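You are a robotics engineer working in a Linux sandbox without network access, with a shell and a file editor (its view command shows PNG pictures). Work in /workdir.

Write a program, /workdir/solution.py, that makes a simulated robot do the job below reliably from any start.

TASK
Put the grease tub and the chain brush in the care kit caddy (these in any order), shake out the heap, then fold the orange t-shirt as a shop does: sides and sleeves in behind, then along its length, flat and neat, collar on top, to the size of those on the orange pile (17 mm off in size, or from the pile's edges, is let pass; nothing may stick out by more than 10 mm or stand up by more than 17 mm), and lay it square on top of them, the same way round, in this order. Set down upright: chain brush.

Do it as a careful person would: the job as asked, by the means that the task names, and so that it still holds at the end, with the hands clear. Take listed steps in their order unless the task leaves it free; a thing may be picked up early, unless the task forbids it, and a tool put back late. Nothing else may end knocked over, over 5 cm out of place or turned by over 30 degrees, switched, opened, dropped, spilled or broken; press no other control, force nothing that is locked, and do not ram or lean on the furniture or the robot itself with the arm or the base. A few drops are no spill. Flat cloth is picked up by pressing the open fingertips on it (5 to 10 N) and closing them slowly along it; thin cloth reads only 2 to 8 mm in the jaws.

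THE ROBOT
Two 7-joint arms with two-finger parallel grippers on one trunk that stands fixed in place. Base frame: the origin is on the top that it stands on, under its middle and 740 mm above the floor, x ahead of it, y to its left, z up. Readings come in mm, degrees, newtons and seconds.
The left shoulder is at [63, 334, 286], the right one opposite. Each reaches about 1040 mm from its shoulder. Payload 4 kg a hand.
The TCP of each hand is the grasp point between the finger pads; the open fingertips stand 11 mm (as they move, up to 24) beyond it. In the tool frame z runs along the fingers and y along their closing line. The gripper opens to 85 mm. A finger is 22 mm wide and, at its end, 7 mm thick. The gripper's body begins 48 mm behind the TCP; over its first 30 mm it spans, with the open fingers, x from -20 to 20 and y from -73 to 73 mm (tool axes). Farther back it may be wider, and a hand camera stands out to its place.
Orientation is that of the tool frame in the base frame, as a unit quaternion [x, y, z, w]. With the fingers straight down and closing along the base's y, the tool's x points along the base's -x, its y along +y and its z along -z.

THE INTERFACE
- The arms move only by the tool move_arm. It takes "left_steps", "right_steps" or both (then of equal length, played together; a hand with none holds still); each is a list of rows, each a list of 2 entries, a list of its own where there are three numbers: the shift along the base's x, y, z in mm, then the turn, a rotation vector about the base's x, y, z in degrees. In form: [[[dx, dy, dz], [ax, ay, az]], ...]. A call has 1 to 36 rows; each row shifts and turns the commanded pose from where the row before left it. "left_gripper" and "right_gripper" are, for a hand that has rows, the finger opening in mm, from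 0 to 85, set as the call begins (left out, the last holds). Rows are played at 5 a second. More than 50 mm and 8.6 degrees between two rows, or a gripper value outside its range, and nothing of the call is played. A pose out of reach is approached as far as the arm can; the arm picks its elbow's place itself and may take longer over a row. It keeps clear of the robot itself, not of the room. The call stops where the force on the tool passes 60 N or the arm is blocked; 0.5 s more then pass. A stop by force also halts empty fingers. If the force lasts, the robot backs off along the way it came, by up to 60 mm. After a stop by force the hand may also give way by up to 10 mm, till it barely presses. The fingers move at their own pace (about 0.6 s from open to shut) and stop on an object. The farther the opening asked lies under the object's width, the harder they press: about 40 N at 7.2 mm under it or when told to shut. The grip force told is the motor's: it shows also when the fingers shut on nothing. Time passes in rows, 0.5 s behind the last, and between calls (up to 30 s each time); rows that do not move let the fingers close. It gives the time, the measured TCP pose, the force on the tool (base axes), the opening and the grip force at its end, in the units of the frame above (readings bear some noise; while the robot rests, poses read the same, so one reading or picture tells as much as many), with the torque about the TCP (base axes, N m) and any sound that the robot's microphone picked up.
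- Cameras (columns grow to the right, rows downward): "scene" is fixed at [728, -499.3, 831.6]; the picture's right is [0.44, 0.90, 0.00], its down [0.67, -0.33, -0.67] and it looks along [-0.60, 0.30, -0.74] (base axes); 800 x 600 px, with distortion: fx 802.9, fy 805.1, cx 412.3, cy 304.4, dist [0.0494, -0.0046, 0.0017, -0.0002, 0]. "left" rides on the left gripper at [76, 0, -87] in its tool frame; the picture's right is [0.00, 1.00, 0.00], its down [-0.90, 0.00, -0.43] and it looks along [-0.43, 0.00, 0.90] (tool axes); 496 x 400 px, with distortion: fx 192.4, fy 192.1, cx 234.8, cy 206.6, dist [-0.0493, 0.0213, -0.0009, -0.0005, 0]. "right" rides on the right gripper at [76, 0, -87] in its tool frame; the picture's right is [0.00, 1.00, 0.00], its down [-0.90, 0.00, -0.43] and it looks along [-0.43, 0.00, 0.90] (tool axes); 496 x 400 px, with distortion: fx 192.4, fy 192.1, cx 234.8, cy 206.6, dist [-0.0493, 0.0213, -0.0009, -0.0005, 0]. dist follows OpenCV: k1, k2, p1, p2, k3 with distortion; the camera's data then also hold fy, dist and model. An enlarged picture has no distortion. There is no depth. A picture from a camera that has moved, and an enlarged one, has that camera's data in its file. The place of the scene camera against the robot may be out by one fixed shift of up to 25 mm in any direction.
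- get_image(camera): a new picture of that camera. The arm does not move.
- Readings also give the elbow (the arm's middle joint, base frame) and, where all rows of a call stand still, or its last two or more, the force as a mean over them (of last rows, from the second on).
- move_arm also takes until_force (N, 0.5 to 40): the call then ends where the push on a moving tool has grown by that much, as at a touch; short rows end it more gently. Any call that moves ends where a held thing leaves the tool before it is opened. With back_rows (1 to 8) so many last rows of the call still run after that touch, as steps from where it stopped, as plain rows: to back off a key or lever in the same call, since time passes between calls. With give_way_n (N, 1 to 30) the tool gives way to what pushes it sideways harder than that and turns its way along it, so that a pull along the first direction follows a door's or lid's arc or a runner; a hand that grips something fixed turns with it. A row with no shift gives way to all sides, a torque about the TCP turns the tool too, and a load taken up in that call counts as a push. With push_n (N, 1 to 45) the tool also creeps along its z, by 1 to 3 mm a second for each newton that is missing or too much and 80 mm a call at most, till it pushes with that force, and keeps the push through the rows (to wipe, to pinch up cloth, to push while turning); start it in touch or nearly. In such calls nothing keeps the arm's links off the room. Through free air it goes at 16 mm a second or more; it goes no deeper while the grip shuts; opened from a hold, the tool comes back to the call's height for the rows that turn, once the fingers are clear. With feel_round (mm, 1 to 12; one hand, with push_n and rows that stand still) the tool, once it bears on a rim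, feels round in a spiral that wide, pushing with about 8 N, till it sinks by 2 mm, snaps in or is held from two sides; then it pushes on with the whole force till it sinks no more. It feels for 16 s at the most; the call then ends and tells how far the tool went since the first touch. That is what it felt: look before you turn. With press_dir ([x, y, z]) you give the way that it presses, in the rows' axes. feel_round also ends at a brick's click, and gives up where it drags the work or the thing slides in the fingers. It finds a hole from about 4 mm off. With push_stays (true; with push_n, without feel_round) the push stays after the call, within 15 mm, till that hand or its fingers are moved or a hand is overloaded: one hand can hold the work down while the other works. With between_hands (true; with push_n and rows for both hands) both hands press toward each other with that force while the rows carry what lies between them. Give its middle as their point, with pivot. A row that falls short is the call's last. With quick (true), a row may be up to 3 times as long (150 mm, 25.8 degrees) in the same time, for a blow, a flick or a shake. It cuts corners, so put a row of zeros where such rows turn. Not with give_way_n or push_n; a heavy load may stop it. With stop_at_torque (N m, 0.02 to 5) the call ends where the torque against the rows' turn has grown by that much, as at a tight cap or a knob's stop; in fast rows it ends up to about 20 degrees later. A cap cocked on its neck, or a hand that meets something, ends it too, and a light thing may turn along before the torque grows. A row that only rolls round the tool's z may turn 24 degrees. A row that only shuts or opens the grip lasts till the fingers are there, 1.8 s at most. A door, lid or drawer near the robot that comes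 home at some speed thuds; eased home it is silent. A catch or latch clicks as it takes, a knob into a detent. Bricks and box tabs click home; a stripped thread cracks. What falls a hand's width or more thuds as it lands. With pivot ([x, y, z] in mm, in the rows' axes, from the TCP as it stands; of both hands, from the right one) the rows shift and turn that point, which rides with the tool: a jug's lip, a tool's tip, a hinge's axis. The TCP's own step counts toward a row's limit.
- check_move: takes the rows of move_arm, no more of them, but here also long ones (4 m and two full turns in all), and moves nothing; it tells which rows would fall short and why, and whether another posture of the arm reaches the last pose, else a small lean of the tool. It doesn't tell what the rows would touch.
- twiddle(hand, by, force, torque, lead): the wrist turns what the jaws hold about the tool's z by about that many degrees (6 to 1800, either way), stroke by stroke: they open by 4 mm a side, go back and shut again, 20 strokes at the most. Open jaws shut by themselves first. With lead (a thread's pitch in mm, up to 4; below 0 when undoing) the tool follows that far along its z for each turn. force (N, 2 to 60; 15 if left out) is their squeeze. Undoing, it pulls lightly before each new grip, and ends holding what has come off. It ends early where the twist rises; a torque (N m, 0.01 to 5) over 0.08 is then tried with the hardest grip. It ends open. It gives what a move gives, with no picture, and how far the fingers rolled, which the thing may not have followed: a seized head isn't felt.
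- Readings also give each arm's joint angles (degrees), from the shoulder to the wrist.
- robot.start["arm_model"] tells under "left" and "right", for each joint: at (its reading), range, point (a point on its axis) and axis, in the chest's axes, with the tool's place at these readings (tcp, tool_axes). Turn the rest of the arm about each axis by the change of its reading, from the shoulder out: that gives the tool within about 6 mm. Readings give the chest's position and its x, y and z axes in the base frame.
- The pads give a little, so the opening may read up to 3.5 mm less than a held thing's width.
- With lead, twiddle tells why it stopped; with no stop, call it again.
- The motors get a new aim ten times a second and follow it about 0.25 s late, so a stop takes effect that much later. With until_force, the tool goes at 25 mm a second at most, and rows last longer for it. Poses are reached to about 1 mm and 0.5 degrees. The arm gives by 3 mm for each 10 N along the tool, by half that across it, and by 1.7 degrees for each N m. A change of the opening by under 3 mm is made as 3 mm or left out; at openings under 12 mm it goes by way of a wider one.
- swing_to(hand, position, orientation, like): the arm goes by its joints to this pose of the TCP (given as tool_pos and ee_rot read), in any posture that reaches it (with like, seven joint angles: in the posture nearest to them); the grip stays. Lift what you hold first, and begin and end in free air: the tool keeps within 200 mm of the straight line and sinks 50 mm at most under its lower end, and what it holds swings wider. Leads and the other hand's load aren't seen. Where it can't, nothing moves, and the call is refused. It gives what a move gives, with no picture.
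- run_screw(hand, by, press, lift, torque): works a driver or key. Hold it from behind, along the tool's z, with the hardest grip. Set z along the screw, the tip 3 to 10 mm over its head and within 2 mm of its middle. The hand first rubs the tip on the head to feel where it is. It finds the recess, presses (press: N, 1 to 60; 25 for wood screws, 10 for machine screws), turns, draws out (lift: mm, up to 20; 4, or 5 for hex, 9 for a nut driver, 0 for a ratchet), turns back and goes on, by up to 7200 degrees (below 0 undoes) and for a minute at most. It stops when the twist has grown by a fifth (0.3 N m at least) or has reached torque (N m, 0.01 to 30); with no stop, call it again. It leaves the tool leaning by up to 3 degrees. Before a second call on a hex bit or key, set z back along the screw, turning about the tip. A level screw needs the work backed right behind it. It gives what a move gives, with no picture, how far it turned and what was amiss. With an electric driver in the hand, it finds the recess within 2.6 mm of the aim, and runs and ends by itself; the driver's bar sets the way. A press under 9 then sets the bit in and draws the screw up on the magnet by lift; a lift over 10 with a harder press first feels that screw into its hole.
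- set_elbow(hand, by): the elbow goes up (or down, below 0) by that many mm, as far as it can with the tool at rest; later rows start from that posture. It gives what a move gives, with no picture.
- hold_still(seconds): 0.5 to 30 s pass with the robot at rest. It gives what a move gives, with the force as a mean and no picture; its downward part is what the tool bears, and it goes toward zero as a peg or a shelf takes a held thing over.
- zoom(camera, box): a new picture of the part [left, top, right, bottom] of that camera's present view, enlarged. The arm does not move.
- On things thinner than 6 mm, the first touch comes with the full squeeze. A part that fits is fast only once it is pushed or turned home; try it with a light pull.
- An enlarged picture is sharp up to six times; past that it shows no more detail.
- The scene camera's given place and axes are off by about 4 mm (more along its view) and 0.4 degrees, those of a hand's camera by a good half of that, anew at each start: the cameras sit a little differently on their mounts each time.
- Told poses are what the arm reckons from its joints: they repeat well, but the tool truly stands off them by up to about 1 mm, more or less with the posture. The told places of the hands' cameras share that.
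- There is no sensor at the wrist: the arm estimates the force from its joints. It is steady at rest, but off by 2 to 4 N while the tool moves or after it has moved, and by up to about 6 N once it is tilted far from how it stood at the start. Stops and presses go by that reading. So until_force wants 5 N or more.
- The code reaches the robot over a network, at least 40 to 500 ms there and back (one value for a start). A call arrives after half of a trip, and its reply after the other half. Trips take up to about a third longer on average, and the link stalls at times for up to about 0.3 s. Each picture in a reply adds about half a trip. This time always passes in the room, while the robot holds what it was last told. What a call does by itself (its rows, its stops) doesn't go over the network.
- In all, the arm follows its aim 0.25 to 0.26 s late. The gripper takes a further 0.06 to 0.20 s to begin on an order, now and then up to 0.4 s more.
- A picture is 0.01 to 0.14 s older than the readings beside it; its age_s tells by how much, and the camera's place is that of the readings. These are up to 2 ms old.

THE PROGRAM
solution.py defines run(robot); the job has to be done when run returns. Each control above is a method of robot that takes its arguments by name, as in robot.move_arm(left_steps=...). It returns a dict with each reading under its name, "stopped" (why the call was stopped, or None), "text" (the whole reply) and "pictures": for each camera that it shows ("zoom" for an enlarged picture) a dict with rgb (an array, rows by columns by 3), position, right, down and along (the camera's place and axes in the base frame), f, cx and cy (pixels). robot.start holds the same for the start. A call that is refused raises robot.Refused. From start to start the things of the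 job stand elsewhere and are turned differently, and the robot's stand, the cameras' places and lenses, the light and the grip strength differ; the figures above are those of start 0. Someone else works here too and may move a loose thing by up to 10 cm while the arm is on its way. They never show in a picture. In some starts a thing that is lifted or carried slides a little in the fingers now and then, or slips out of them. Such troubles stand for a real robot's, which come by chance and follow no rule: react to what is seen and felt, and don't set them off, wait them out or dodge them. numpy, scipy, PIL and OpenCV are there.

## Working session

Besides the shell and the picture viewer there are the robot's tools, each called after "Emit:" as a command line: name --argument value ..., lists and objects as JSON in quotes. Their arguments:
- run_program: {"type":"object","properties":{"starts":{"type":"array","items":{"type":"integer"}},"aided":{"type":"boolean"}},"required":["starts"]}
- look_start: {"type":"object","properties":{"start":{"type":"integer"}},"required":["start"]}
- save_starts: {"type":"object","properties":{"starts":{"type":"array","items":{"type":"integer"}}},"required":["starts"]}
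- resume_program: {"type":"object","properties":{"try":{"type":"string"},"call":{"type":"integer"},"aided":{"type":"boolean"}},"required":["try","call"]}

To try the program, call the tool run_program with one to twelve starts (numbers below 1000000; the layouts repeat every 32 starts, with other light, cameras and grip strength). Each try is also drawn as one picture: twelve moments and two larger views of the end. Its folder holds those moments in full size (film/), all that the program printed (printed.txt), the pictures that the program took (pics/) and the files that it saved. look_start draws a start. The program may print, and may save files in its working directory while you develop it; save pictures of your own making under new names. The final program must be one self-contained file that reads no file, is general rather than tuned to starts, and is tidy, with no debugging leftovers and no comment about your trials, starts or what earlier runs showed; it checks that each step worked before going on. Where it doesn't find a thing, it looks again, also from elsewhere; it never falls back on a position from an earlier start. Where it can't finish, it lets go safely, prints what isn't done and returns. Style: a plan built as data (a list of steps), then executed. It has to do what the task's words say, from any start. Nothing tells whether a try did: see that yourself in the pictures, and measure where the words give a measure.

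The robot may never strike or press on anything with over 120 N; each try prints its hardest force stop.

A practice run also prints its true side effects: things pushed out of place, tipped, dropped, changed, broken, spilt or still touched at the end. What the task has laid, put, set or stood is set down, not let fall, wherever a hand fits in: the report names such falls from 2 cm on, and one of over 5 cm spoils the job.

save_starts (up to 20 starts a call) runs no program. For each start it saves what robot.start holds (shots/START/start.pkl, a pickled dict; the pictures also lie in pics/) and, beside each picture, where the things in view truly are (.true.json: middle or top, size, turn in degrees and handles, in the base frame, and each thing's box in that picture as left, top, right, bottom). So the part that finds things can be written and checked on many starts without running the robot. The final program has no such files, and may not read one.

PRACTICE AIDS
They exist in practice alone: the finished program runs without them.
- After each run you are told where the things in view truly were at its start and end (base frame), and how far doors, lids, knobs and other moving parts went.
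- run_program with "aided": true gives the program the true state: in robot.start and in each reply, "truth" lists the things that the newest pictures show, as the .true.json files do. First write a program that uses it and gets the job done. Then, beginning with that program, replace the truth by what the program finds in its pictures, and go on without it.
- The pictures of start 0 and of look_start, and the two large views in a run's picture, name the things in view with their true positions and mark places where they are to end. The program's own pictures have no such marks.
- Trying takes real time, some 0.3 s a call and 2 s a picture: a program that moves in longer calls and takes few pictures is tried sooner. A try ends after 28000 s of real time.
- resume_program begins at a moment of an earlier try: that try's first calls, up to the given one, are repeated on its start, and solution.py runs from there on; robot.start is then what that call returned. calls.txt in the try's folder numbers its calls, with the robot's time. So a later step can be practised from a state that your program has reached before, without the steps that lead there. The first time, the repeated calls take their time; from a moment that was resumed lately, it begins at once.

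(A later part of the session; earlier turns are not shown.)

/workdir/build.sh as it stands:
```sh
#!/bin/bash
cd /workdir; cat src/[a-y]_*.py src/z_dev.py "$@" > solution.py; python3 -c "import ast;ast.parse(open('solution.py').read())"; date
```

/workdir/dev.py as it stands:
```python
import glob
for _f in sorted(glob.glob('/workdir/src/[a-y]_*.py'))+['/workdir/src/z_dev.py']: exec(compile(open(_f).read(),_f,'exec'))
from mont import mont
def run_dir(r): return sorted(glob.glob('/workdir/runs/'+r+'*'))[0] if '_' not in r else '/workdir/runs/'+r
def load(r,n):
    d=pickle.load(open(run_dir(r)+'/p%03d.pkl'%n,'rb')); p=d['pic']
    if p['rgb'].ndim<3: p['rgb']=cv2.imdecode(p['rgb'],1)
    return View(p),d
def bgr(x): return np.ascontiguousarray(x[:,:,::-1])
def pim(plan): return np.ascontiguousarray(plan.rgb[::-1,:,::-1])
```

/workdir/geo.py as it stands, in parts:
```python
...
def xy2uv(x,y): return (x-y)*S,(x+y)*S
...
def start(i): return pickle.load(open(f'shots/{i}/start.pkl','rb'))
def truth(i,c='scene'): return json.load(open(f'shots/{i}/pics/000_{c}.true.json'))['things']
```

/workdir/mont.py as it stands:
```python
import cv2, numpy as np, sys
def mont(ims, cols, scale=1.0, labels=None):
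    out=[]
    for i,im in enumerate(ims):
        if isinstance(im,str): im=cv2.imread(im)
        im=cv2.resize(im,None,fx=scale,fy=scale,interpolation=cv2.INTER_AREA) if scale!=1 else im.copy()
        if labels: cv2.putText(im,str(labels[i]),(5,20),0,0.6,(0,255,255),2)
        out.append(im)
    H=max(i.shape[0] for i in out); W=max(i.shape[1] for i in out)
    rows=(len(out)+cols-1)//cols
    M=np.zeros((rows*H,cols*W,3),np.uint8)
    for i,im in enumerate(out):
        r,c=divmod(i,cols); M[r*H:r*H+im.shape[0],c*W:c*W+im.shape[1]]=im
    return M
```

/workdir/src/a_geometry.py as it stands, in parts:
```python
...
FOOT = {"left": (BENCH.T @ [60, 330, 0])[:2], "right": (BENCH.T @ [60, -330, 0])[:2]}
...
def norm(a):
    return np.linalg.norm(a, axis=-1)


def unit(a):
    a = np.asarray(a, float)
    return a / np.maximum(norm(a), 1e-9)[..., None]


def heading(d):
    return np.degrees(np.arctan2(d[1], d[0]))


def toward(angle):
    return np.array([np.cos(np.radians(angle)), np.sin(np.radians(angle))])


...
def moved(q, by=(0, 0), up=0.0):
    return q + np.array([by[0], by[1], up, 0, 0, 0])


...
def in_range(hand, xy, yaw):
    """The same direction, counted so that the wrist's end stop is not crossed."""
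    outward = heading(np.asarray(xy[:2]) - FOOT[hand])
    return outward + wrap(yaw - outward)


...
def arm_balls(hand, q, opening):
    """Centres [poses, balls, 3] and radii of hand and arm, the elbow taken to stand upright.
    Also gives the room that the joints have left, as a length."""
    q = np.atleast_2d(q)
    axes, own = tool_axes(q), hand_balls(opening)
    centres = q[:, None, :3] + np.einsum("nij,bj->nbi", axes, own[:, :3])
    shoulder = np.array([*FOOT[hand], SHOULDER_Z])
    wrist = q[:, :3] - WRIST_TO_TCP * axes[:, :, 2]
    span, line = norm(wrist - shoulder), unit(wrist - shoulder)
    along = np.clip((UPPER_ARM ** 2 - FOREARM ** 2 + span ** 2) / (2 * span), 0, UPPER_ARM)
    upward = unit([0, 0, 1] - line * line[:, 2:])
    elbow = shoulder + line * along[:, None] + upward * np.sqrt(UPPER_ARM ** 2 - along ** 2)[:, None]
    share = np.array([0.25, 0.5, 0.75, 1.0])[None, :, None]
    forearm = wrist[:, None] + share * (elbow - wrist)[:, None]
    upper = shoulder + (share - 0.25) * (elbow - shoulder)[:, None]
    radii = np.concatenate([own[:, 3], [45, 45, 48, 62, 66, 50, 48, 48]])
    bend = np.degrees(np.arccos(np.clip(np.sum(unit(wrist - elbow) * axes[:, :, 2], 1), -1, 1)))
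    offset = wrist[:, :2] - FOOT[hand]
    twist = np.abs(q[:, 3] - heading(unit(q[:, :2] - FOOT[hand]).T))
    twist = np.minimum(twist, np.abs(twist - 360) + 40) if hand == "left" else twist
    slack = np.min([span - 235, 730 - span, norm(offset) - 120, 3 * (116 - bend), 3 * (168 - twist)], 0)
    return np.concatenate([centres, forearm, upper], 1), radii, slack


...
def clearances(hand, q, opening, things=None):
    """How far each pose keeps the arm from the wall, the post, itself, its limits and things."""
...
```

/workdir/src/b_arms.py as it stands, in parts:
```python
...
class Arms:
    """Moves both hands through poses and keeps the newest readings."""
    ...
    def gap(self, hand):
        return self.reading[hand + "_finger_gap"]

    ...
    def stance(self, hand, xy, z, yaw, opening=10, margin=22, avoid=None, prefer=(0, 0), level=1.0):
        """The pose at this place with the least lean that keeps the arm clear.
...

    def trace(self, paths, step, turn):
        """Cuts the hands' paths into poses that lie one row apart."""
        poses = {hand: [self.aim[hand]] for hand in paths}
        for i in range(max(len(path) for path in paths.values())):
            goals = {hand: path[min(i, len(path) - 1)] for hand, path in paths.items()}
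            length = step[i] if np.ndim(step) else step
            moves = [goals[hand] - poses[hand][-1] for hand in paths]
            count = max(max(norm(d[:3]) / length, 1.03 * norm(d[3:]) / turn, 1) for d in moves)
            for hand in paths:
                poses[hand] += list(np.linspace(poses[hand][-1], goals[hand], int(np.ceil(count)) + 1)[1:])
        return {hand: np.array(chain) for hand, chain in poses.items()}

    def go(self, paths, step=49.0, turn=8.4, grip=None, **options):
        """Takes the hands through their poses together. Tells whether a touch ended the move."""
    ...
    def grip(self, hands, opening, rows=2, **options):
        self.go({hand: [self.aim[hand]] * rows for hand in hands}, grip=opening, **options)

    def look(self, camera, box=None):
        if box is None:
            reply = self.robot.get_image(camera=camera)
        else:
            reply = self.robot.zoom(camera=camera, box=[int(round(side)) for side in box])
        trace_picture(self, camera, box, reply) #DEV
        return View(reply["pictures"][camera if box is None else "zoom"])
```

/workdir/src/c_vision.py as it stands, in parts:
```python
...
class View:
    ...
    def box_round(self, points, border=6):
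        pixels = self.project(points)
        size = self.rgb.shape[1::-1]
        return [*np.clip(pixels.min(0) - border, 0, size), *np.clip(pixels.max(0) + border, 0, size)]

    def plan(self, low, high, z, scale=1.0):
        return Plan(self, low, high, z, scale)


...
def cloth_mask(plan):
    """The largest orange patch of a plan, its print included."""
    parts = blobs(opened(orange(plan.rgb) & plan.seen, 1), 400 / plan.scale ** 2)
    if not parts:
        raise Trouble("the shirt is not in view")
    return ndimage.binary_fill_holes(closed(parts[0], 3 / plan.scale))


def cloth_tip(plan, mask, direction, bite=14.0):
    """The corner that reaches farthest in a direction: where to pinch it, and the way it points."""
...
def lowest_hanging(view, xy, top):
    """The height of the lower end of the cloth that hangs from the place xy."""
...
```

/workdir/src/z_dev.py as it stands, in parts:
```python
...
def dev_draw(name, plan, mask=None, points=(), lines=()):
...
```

View /workdir/v/a.png

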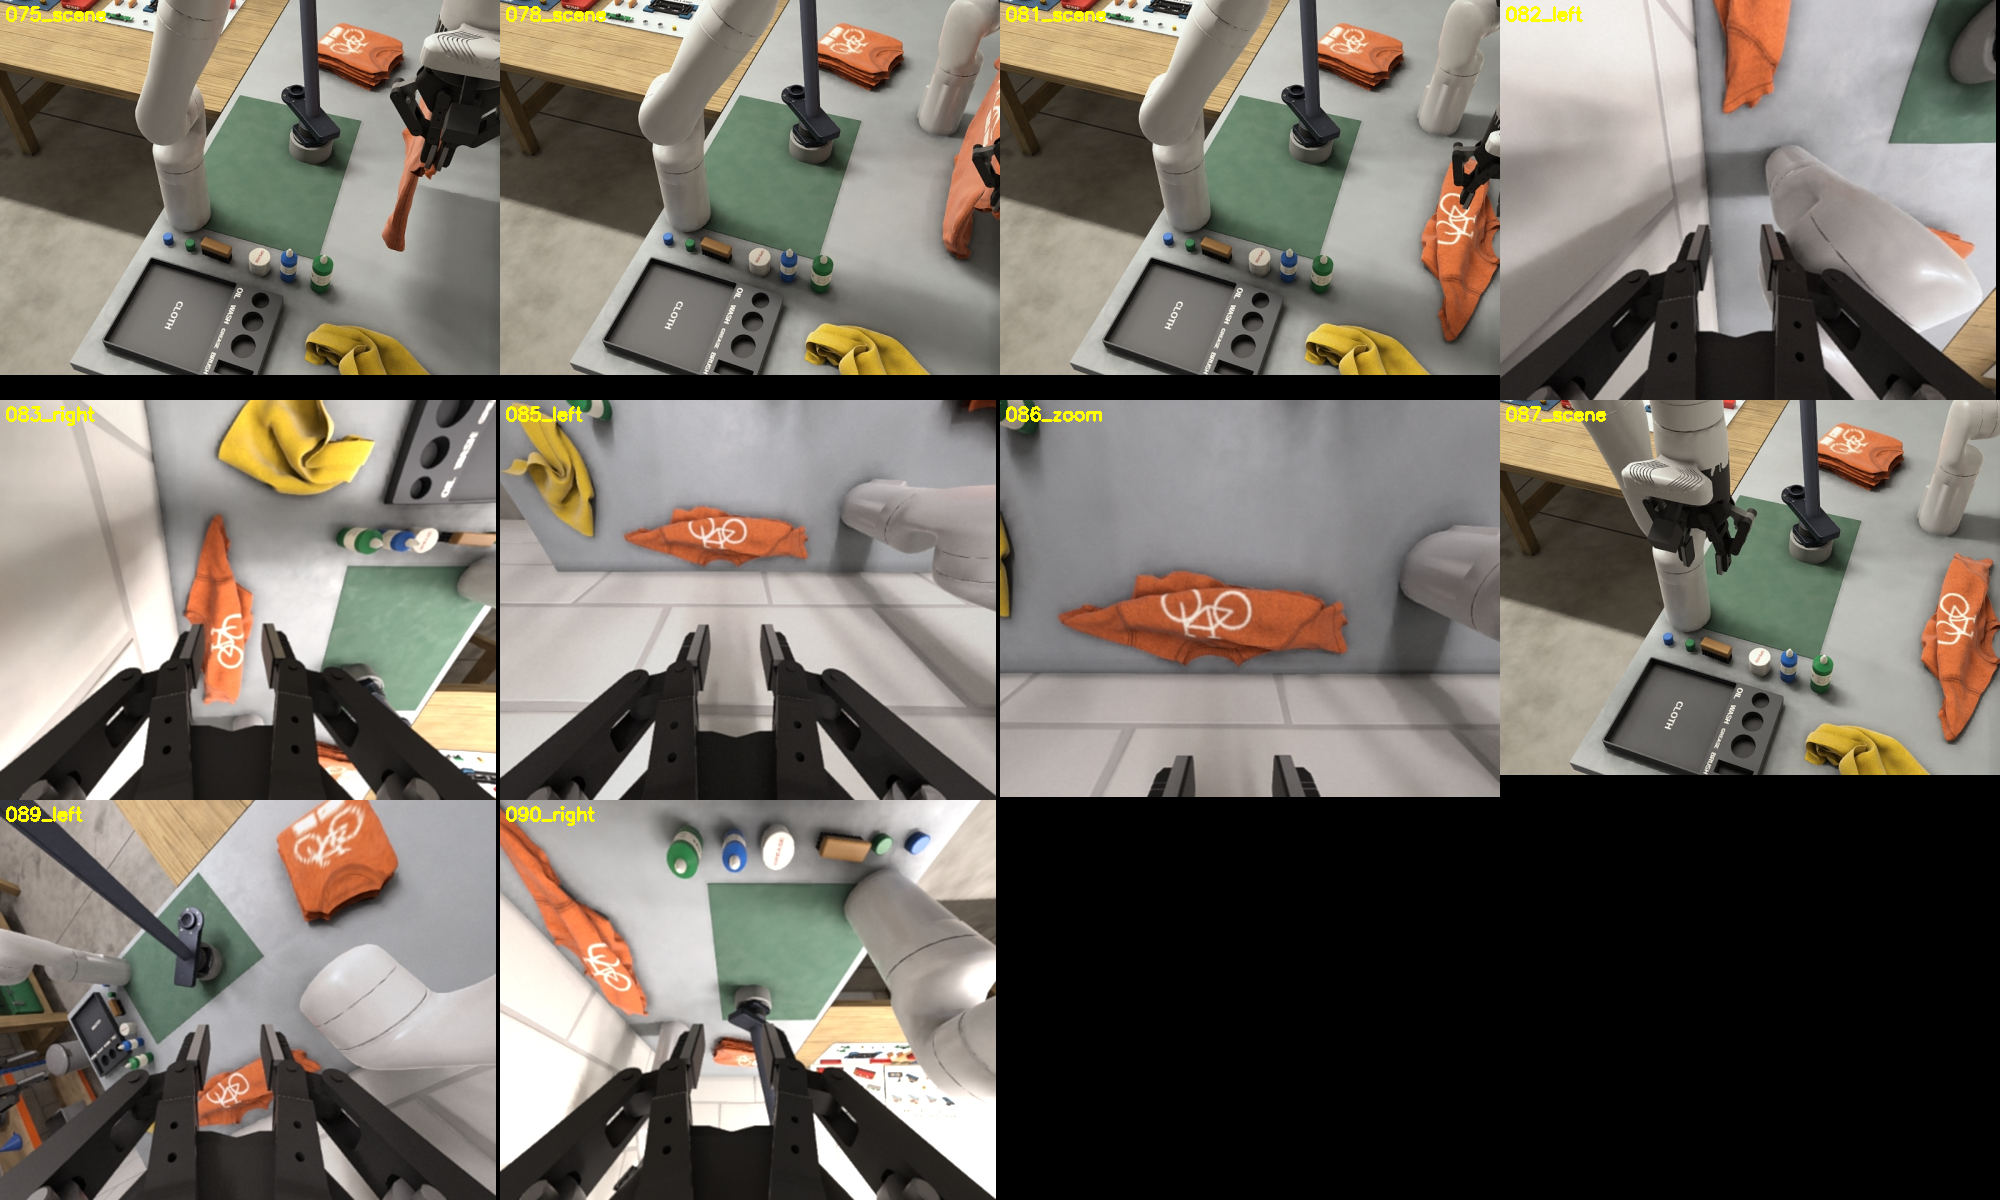

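```bash
cd /workdir && ls v | head -50; ls runs/005_start0 runs/005_start0/pics runs/006_start0 runs/006_start0/pics; python3 - <<'E'
from geo import *
for i in range(32):
    T=truth(i)+truth(i,'left')+truth(i,'right')
    t=[x for x in T if x['name']=='orange t-shirt']
    c=[x for x in T if x['name']=='care kit caddy' and 'centre' in x]
    p=[x for x in T if x['name'].startswith('folded')]
    s=''
    if t:
        t=t[0]; oc=np.array([xy2uv(*k[:2]) for k in t['own_corners']]); d=oc[3]-oc[2]
        s+='heap %s rot %.0f'%(np.round(xy2uv(*t['centre'][:2])),np.degrees(np.arctan2(d[1],d[0])))
    if c: s+=' caddy %s'%np.round(xy2uv(*c[0]['centre'][:2]))
    if p: s+=' pile '+str([(np.round(xy2uv(*k['centre'][:2])).tolist(),k['centre'][2],k['yaw']+45) for k in p[:3]])
    st=start(i)
    s+=' L %s R %s'%(np.round(xy2uv(*st['left_tool_pos'][:2])),np.round(xy2uv(*st['right_tool_pos'][:2])))
    print(i,s)
E
```

```text
a.png
sc0.png
sc1.png
top.png
runs/005_start0:
calls.txt
film
film.png
p001.pkl
p002.pkl
p003.pkl
p004.pkl
pics
printed.txt
solution.py

runs/005_start0/pics:
000_left.json
000_left.png
000_right.json
000_right.png
000_scene.json
000_scene.png
002_zoom.json
002_zoom.png
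004_left.json
004_left.png
008_left.json
008_left.png
010_scene.json
010_scene.png
012_scene.json
012_scene.png

runs/006_start0:
calls.txt
film
film.png
p001.pkl
p002.pkl
p003.pkl
p004.pkl
p005.pkl
p006.pkl
p007.pkl
pics
printed.txt
solution.py

runs/006_start0/pics:
014_scene.json
014_scene.png
017_right.json
017_right.png
018_scene.json
018_scene.png
022_right.json
022_right.png
028_left.json
028_left.png
029_scene.json
029_scene.png
031_left.json
031_left.png
032_scene.json
032_scene.png
0 heap [150. 228.] rot 95 caddy [498. -75.] L [411. 355.] R [ 651. -120.]
1 heap [346. 222.] rot 102 caddy [648. -75.] L [357. 289.] R [623. -72.]
2 heap [221. 238.] rot 126 caddy [548. -76.] L [343. 306.] R [755. -32.]
3 heap [263. 263.] rot 110 caddy [498. -75.] L [395. 373.] R [627.  -9.]
4 heap [239. 239.] rot 99 caddy [548. -76.] L [349. 299.] R [685. -20.]
5 heap [227. 268.] rot 89 caddy [548. -74.] L [340. 310.] R [622. -76.]
6 heap [219. 216.] rot 106 caddy [548. -76.] L [438. 321.] R [ 657. -129.]
7 heap [292. 272.] rot 134 caddy [548. -74.] L [362. 283.] R [ 741. -132.]
8 heap [267. 226.] rot 106 caddy [598. -75.] L [328. 321.] R [708. -24.]
9 heap [279. 264.] rot 124 caddy [548. -76.] L [355. 293.] R [ 734. -119.]
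10 heap [330. 213.] rot 112 caddy [648. -75.] L [373. 268.] R [ 704. -119.]
11 heap [218. 237.] rot 122 caddy [548. -74.] L [302. 224.] R [612. -62.]
12 heap [283. 257.] rot 124 caddy [548. -74.] L [343. 306.] R [619. -38.]
13 heap [227. 250.] rot 100 caddy [548. -74.] L [369. 275.] R [ 738. -121.]
14 heap [303. 254.] rot 104 caddy [548. -74.] L [443. 314.] R [625. -57.]
15 heap [260. 262.] rot 113 caddy [548. -74.] L [381. 258.] R [ 664. -119.]
16 heap [180. 230.] rot 92 caddy [498. -75.] L [337. 313.] R [590. -16.]
17 heap [368. 265.] rot 107 caddy [648. -75.] L [365. 279.] R [ 745. -106.]
18 heap [262. 236.] rot 136 caddy [598. -75.] L [331. 319.] R [688. -29.]
19 heap [279. 272.] rot 127 caddy [548. -76.] L [388. 381.] R [669. -17.]
20 heap [238. 269.] rot 132 caddy [548. -76.] L [338. 311.] R [ 694. -133.]
21 heap [232. 226.] rot 134 caddy [548. -76.] L [363. 283.] R [ 646. -138.]
22 heap [232. 208.] rot 116 caddy [548. -74.] L [375. 266.] R [624. -65.]
23 heap [236. 246.] rot 116 caddy [548. -76.] L [389. 380.] R [ 742. -125.]
24 heap [204. 232.] rot 111 caddy [548. -76.] L [359. 287.] R [750. -57.]
25 heap [245. 245.] rot 129 caddy [548. -74.] L [303. 223.] R [624. -65.]
26 heap [217. 218.] rot 115 caddy [548. -76.] L [330. 320.] R [627. -24.]
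27 heap [346. 233.] rot 127 caddy [648. -75.] L [351. 297.] R [632. -26.]
28 heap [289. 247.] rot 117 caddy [548. -76.] L [346. 302.] R [ 766. -128.]
29 heap [230. 271.] rot 110 caddy [548. -76.] L [313. 210.] R [709. -12.]
30 heap [205. 228.] rot 97 caddy [548. -74.] L [336. 314.] R [ 694. -143.]
31 heap [235. 216.] rot 105 caddy [548. -76.] L [353. 294.] R [ 639. -102.]
```

```bash
cd /workdir && python3 - <<'E'
from dev import *
ims=[]
for n in range(1,5):
    v,d=load('005_start0',n)
    print(n,v.eye.round(),v.rgb.shape)
    p=v.plan((0,80),(320,400),0,0.5); ims.append(pim(p))
ims.append(cv2.imread('runs/005_start0/pics/002_zoom.png'))
cv2.imwrite('v/a.png',mont(ims,3))
E
```

```text
1 [156. 235. 306.] (394, 496, 3)
2 [150. 255. 132.] (400, 496, 3)
3 [151. 254. 117.] (400, 496, 3)
4 [868. 162. 832.] (600, 800, 3)
```

View /workdir/v/a.png

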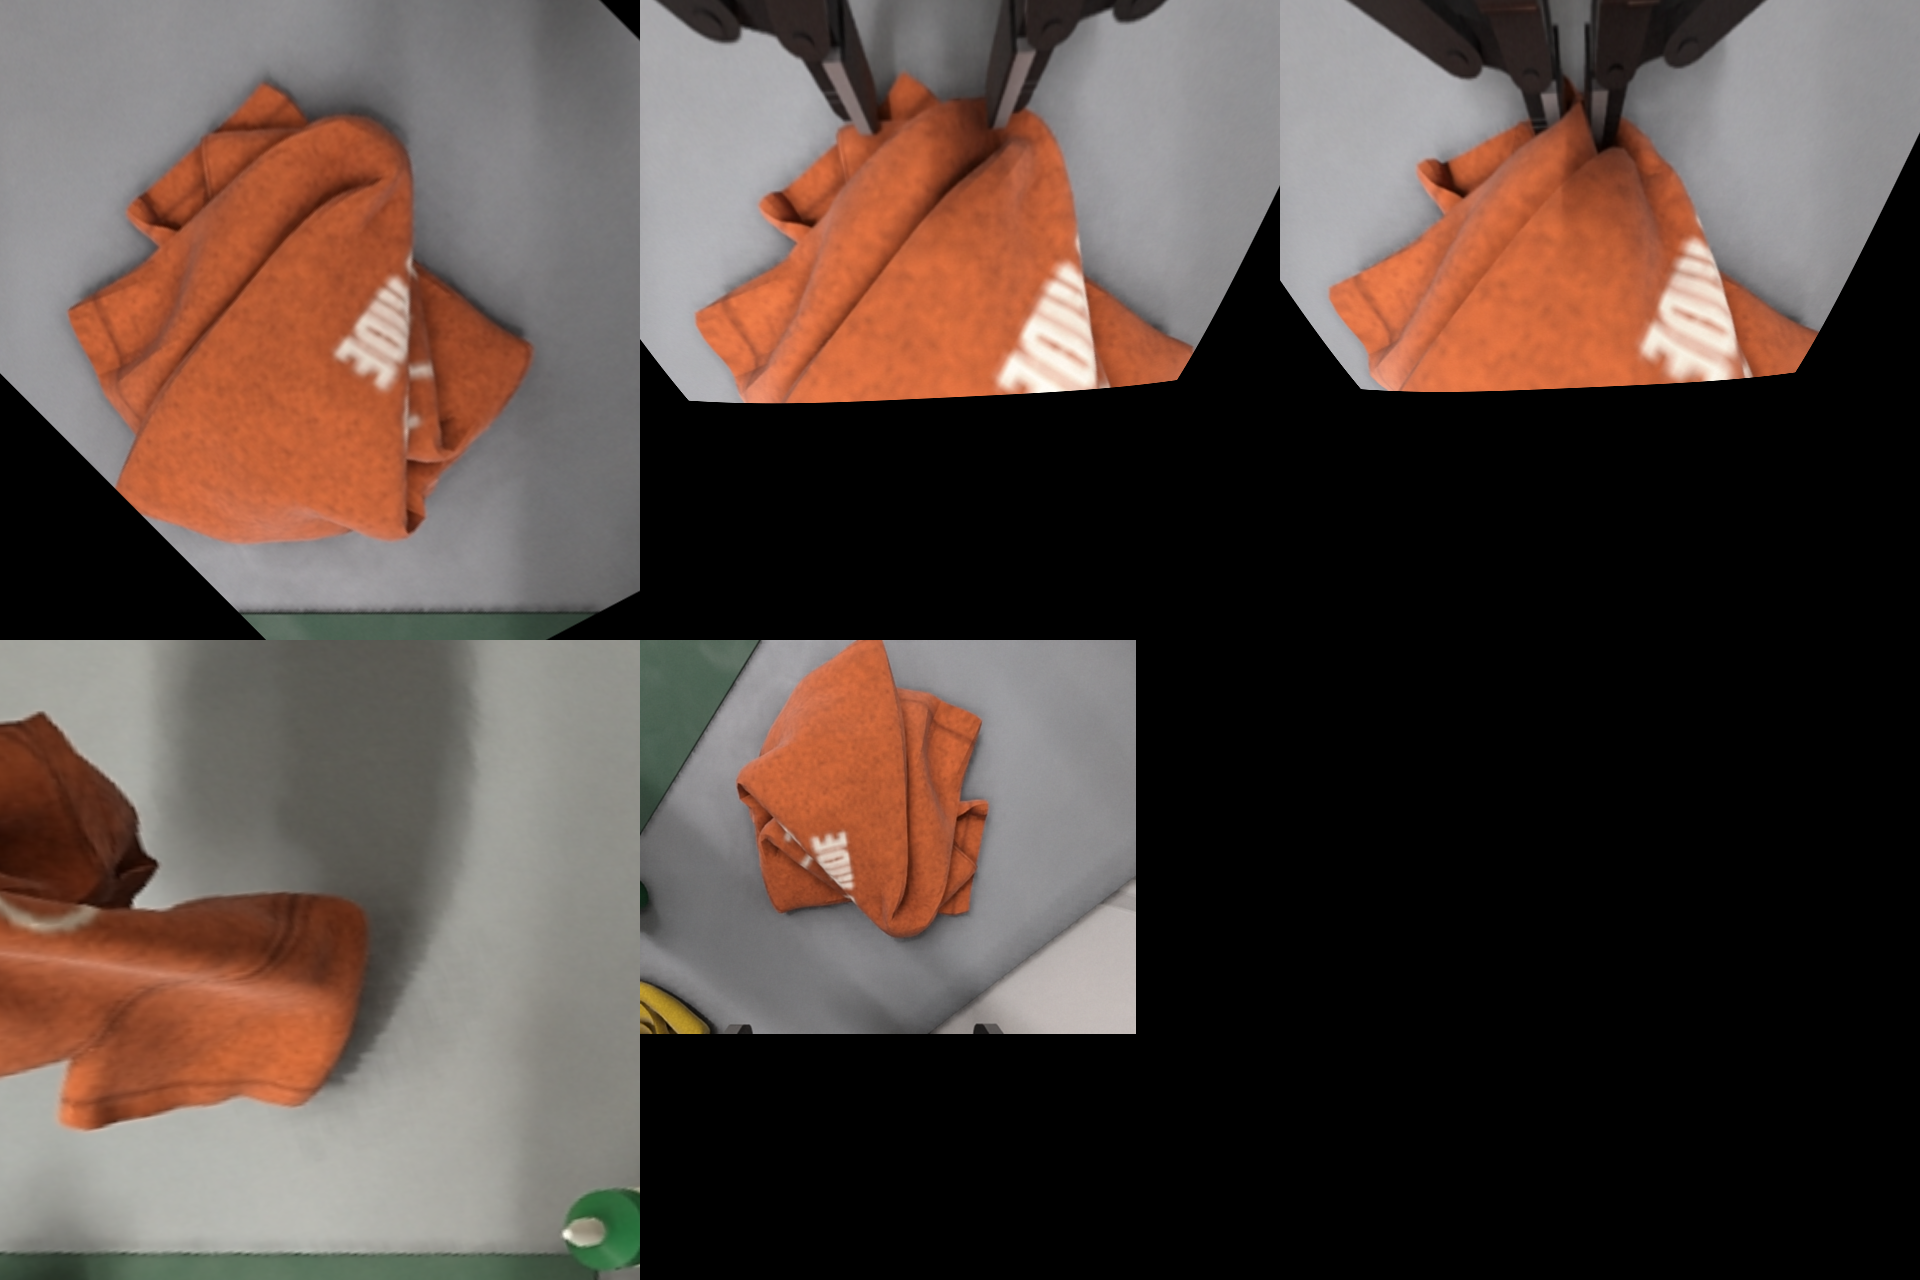

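```bash
cd /workdir && python3 - <<'E'
import re
s=open('src/a_geometry.py').read()
s=s.replace('''    twist = np.minimum(twist, np.abs(twist - 360) + 40) if hand == "left" else twist
''','')
s=s.replace('''    twist = np.abs(q[:, 3] - heading(unit(q[:, :2] - FOOT[hand]).T))
''','''    twist = np.abs(q[:, 3] - heading(offset.T))
''')
open('src/a_geometry.py','w').write(s)
s=open('src/b_arms.py').read()
s=s.replace('''    def trace(self, paths, step, turn):''','''    def route(self, hand, stops, count=None, **limits):
        """Poses from the present one through stops [u, v, z, yaw], each leaning as far as it must."""
        last, poses = self.aim[hand], []
        for stop in stops:
            parts = count or int(norm(stop[:3] - last[:3]) // 96) + 1
            for u, v, z, yaw in np.linspace(last[:4], stop[:4], parts + 1)[1:]:
                last = self.stance(hand, (u, v), z, yaw, prefer=0.4 * last[4:], **limits)
                poses.append(last)
        return poses

    def travel(self, stops, step=49.0, grip=None, count=None, **limits):
        """Takes one hand or both through their stops."""
        if len(stops) > 1 and count is None:
            count = 2
        paths = {}
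        for hand, places in stops.items():
            opening = max(self.gap(hand), grip or 0)
            paths[hand] = self.route(hand, np.atleast_2d(np.array(places, float)), count, opening=opening, **limits)
        self.go(paths, step=step, grip=grip)

    def trace(self, paths, step, turn):''')
open('src/b_arms.py','w').write(s)
E
cat > ex.py <<'E'


def best_yaw(arms, hand, xy, direction, near=None):
    near = arms.aim[hand][3] if near is None else near
    options = [in_range(hand, xy, direction + k) for k in (0, 180)]
    out = heading(xy - FOOT[hand])
    return min(options, key=lambda y: abs(y - near) + 1000 * (abs(y - out) > 150))


def look_down(arms, hand, centre, height, yaw, low=None, high=None, z=2, grip=None):
    centre = np.asarray(centre, float)
    xy = centre + (0.08 * height - 76) * toward(yaw)
    arms.travel({hand: [*xy, height - 87, yaw]}, grip=grip)
    return plan_of(arms, hand, low, high, z)


def plan_of(arms, hand, low, high, z=2):
    view = arms.look(hand)
    corners = [[u, v, z] for u in (low[0], high[0]) for v in (low[1], high[1])]
    view = arms.look(hand, view.box_round(corners))
    return view.plan(low, high, z)


def pinch(arms, spots, opening=40):
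    paths = {}
    for hand, (xy, yaw) in spots.items():
        q = arms.stance(hand, xy, 24, yaw, opening, margin=12, level=3)
        paths[hand] = q
    arms.go({h: [moved(q, up=50), moved(q, up=12)] for h, q in paths.items()}, grip=opening)
    arms.go({h: [moved(q, up=-0.5)] for h, q in paths.items()}, step=7)
    arms.grip(list(spots), 0)


def run(robot):
    arms = Arms(robot)
    arms.travel({"left": [[250, 300, 380, -20], [60, 330, 400, -20]], "right": [[500, 20, 380, 60], [330, 100, 400, 90]]}, grip=40)
    view = arms.look("right")
    plan = view.plan((-100, 0), (600, 450), 20, 2)
    centre = plan.grid[cloth_mask(plan)].mean(0)
    print("heap", centre)
    arms.travel({"left": [-30, 100, 430, -60]}) if 0 else None
    arms.travel({"left": [20, 380, 520, 0]})
    low, high = centre - 170, centre + 170
    side = look_down(arms, "right", centre + [-60, -170], 330, 20, low, high)
    top = look_down(arms, "right", centre + [-60, 0], 330, 20, low, high)
    mask = cloth_mask(top) & (cloth_mask(side) | ~side.seen)
    spot, outward = cloth_tip(top, mask, toward(193), 16)
    dev_draw("side", side, cloth_mask(side))
    dev_draw("heap", top, mask, [spot, spot + 20 * outward])
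    yaw = best_yaw(arms, "right", spot, heading(outward))
    arms.travel({"right": [*spot, 110, yaw]})
    pinch(arms, {"right": (spot, yaw)})
    arms.travel({"right": [[*spot, 200, yaw], [*(centre + [-30, 0]), 420, yaw], [200, 270, 590, 0]]})
    view = arms.look("left")
    try:
        print("lowest", lowest_hanging(view, arms.aim["right"][:2], 500))
    except Trouble as e:
        print(e)
    arms.look("right")
    arms.look("scene")
    arms.travel({"right": [[150, 270, 540, 0], [150, 270, 500, 0], [420, 280, 380, 0]]}, step=45)
    plan = look_down(arms, "left", (150, 270), 330, -90, (0, 120), (330, 420))
    mask = cloth_mask(plan)
    spot, outward = cloth_tip(plan, mask, (-1, 0), 16)
    dev_draw("trail", plan, mask, [spot, spot + 20 * outward])
    yaw = best_yaw(arms, "left", spot, heading(outward), 0)
    arms.travel({"left": [*spot, 110, yaw]})
    pinch(arms, {"left": (spot, yaw)})
    arms.travel({"left": [[*spot, 150, yaw], [20, 170, 430, 0]], "right": [[430, 270, 400, 0], [410, 170, 440, 0]]})
    arms.look("scene")
    arms.travel({"left": [[20, 170, 350, 0], [20, 360, 200, 0]], "right": [[410, 170, 350, 0], [410, 360, 200, 0]]}, step=40)
    arms.look("scene")
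    arms.look("right")
    arms.travel({"right": [400, 380, 70, 0]})
    arms.grip(["right"], 40)
    arms.travel({"right": [400, 370, 200, 0]})
    plan = look_down(arms, "right", (270, 170), 350, 90, (80, 30), (450, 400))
    mask = cloth_mask(plan)
    spot, outward = cloth_tip(plan, mask, (0.2, -1), 16)
    dev_draw("apex", plan, mask, [spot, spot + 20 * outward])
    arms.look("scene")
E
./build.sh ex.py && python3 - <<'E'
from dev import *
import time
class R: 
    start=pickle.load(open('shots/1/start.pkl','rb'))
a=Arms(R()); print(a.aim)
t=time.time(); print(np.round(a.route('left',np.array([[250,300,380,-20],[60,330,400,-20],[20,380,520,0],[20,170,430,0],[20,360,200,0]],float)))); print(time.time()-t)
t=time.time(); print(np.round(a.route('right',np.array([[500,20,380,60],[330,100,400,90],[200,270,590,0],[420,280,380,0],[410,360,200,0],[400,380,70,0]],float)))); print(time.time()-t)
E
```

```text
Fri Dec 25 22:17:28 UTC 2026
{'left': array([ 3.56806082e+02,  2.89489516e+02,  3.62300000e+02, -1.35000000e+02,
       -8.10284414e-02, -8.10284414e-02]), 'right': array([ 6.23243917e+02, -7.22663130e+01,  3.41900000e+02, -1.35000000e+02,
        8.10284414e-02,  8.10284414e-02])}
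[[303. 295. 371. -78.   0.   0.]
 [250. 300. 380. -20.   0.   0.]
 [187. 310. 387. -20.   0.   0.]
 [123. 320. 393. -20.   0.   0.]
 [ 60. 330. 400. -20.   0.   0.]
 [ 40. 355. 460. -10.   0.   0.]
 [ 20. 380. 520.   0.   2.  12.]
 [ 20. 310. 490.   0.   1.   6.]
 [ 20. 240. 460.   0.   0.   0.]
 [ 20. 170. 430.   0.   0.   0.]
 [ 20. 218. 372.   0.   0.   0.]
 [ 20. 265. 315.   0.   0.   0.]
 [ 20. 312. 258.   0.   0.   0.]
 [ 20. 360. 200.   0.   0.   0.]]
0.13680100440979004
[[562. -26. 361. -38.   0.   0.]
 [500.  20. 380.  60.   0.   0.]
 [415.  60. 390.  75.   0.   0.]
 [330. 100. 400.  90.   0.   0.]
 [287. 157. 463.  60.   0.   0.]
 [243. 213. 527.  30.   2.  12.]
 [200. 270. 590.   0.   4.  24.]
 [255. 272. 538.   0.   2.  12.]
 [310. 275. 485.   0.   1.   6.]
 [365. 278. 432.   0.   0.   0.]
 [420. 280. 380.   0.   0.   0.]
 [417. 307. 320.   0.   0.   0.]
 [413. 333. 260.   0.   0.   0.]
 [410. 360. 200.   0.   0.   0.]
 [405. 370. 135.   0.   1.   6.]
 [400. 380.  70.   0.   2.  12.]]
0.14652419090270996
```

```bash
cd /workdir && python3 - <<'E'
s=open('ex.py').read()
s=s.replace('''    arms.travel({"left": [-30, 100, 430, -60]}) if 0 else None
    arms.travel({"left": [20, 380, 520, 0]})
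''','')
s=s.replace('''arms.travel({"left": [[250, 300, 380, -20], [60, 330, 400, -20]], "right": [[500, 20, 380, 60], [330, 100, 400, 90]]}, grip=40)''','''arms.travel({"left": [[200, 300, 380, -90], [-20, 120, 380, -90]], "right": [[520, 20, 380, 0], [330, 100, 400, 90]]}, grip=40)''')
s=s.replace('''    arms.travel({"left": [[200, 300, 380, -90], [-20, 120, 380, -90]]''','''    arms.travel({"left": [[200, 300, 380, -90], [-150, 90, 380, -90]]''')
s=s.replace('''    view = arms.look("left")
    try:''','''    arms.travel({"left": [-20, 200, 380, -90]})
    view = arms.look("left")
    try:''')
open('ex.py','w').write(s)
E
./build.sh ex.py; python3 - <<'E'
from dev import *
class R: 
    start=pickle.load(open('shots/1/start.pkl','rb'))
a=Arms(R())
r=a.route('left',np.array([[200,300,380,-90],[-150,90,380,-90],[-20,200,380,-90]],float)); print(np.round(r)); print({k:v.round() for k,v in clearances('left',np.array(r),40).items()})
E
```

```text
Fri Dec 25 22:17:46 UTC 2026
[[ 278.  295.  371. -112.    0.    0.]
 [ 200.  300.  380.  -90.    0.    0.]
 [ 130.  258.  380.  -90.    0.    0.]
 [  60.  216.  380.  -90.    0.    0.]
 [ -10.  174.  380.  -90.    0.    0.]
 [ -80.  132.  380.  -90.   -1.    6.]
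 [-150.   90.  380.  -90.   -1.    6.]
 [ -85.  145.  380.  -90.   -3.    5.]
 [ -20.  200.  380.  -90.    0.    0.]]
{'joints': array([76., 83., 87., 85., 80., 65., 65., 62., 67.]), 'wall': array([ 83.,  74., 108.,  99.,  60.,  26.,  23.,  22.,  61.]), 'post': array([261., 261., 261., 198., 133.,  73.,  52.,  87., 155.]), 'itself': array([234., 239., 207., 162., 125., 107., 123.,  95., 105.])}
```

```bash
cd /workdir && sed -i 's/\[-150, 90, 380, -90\]/[-130, 70, 330, -90]/' ex.py && ./build.sh ex.py
```

```text
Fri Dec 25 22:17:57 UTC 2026
```

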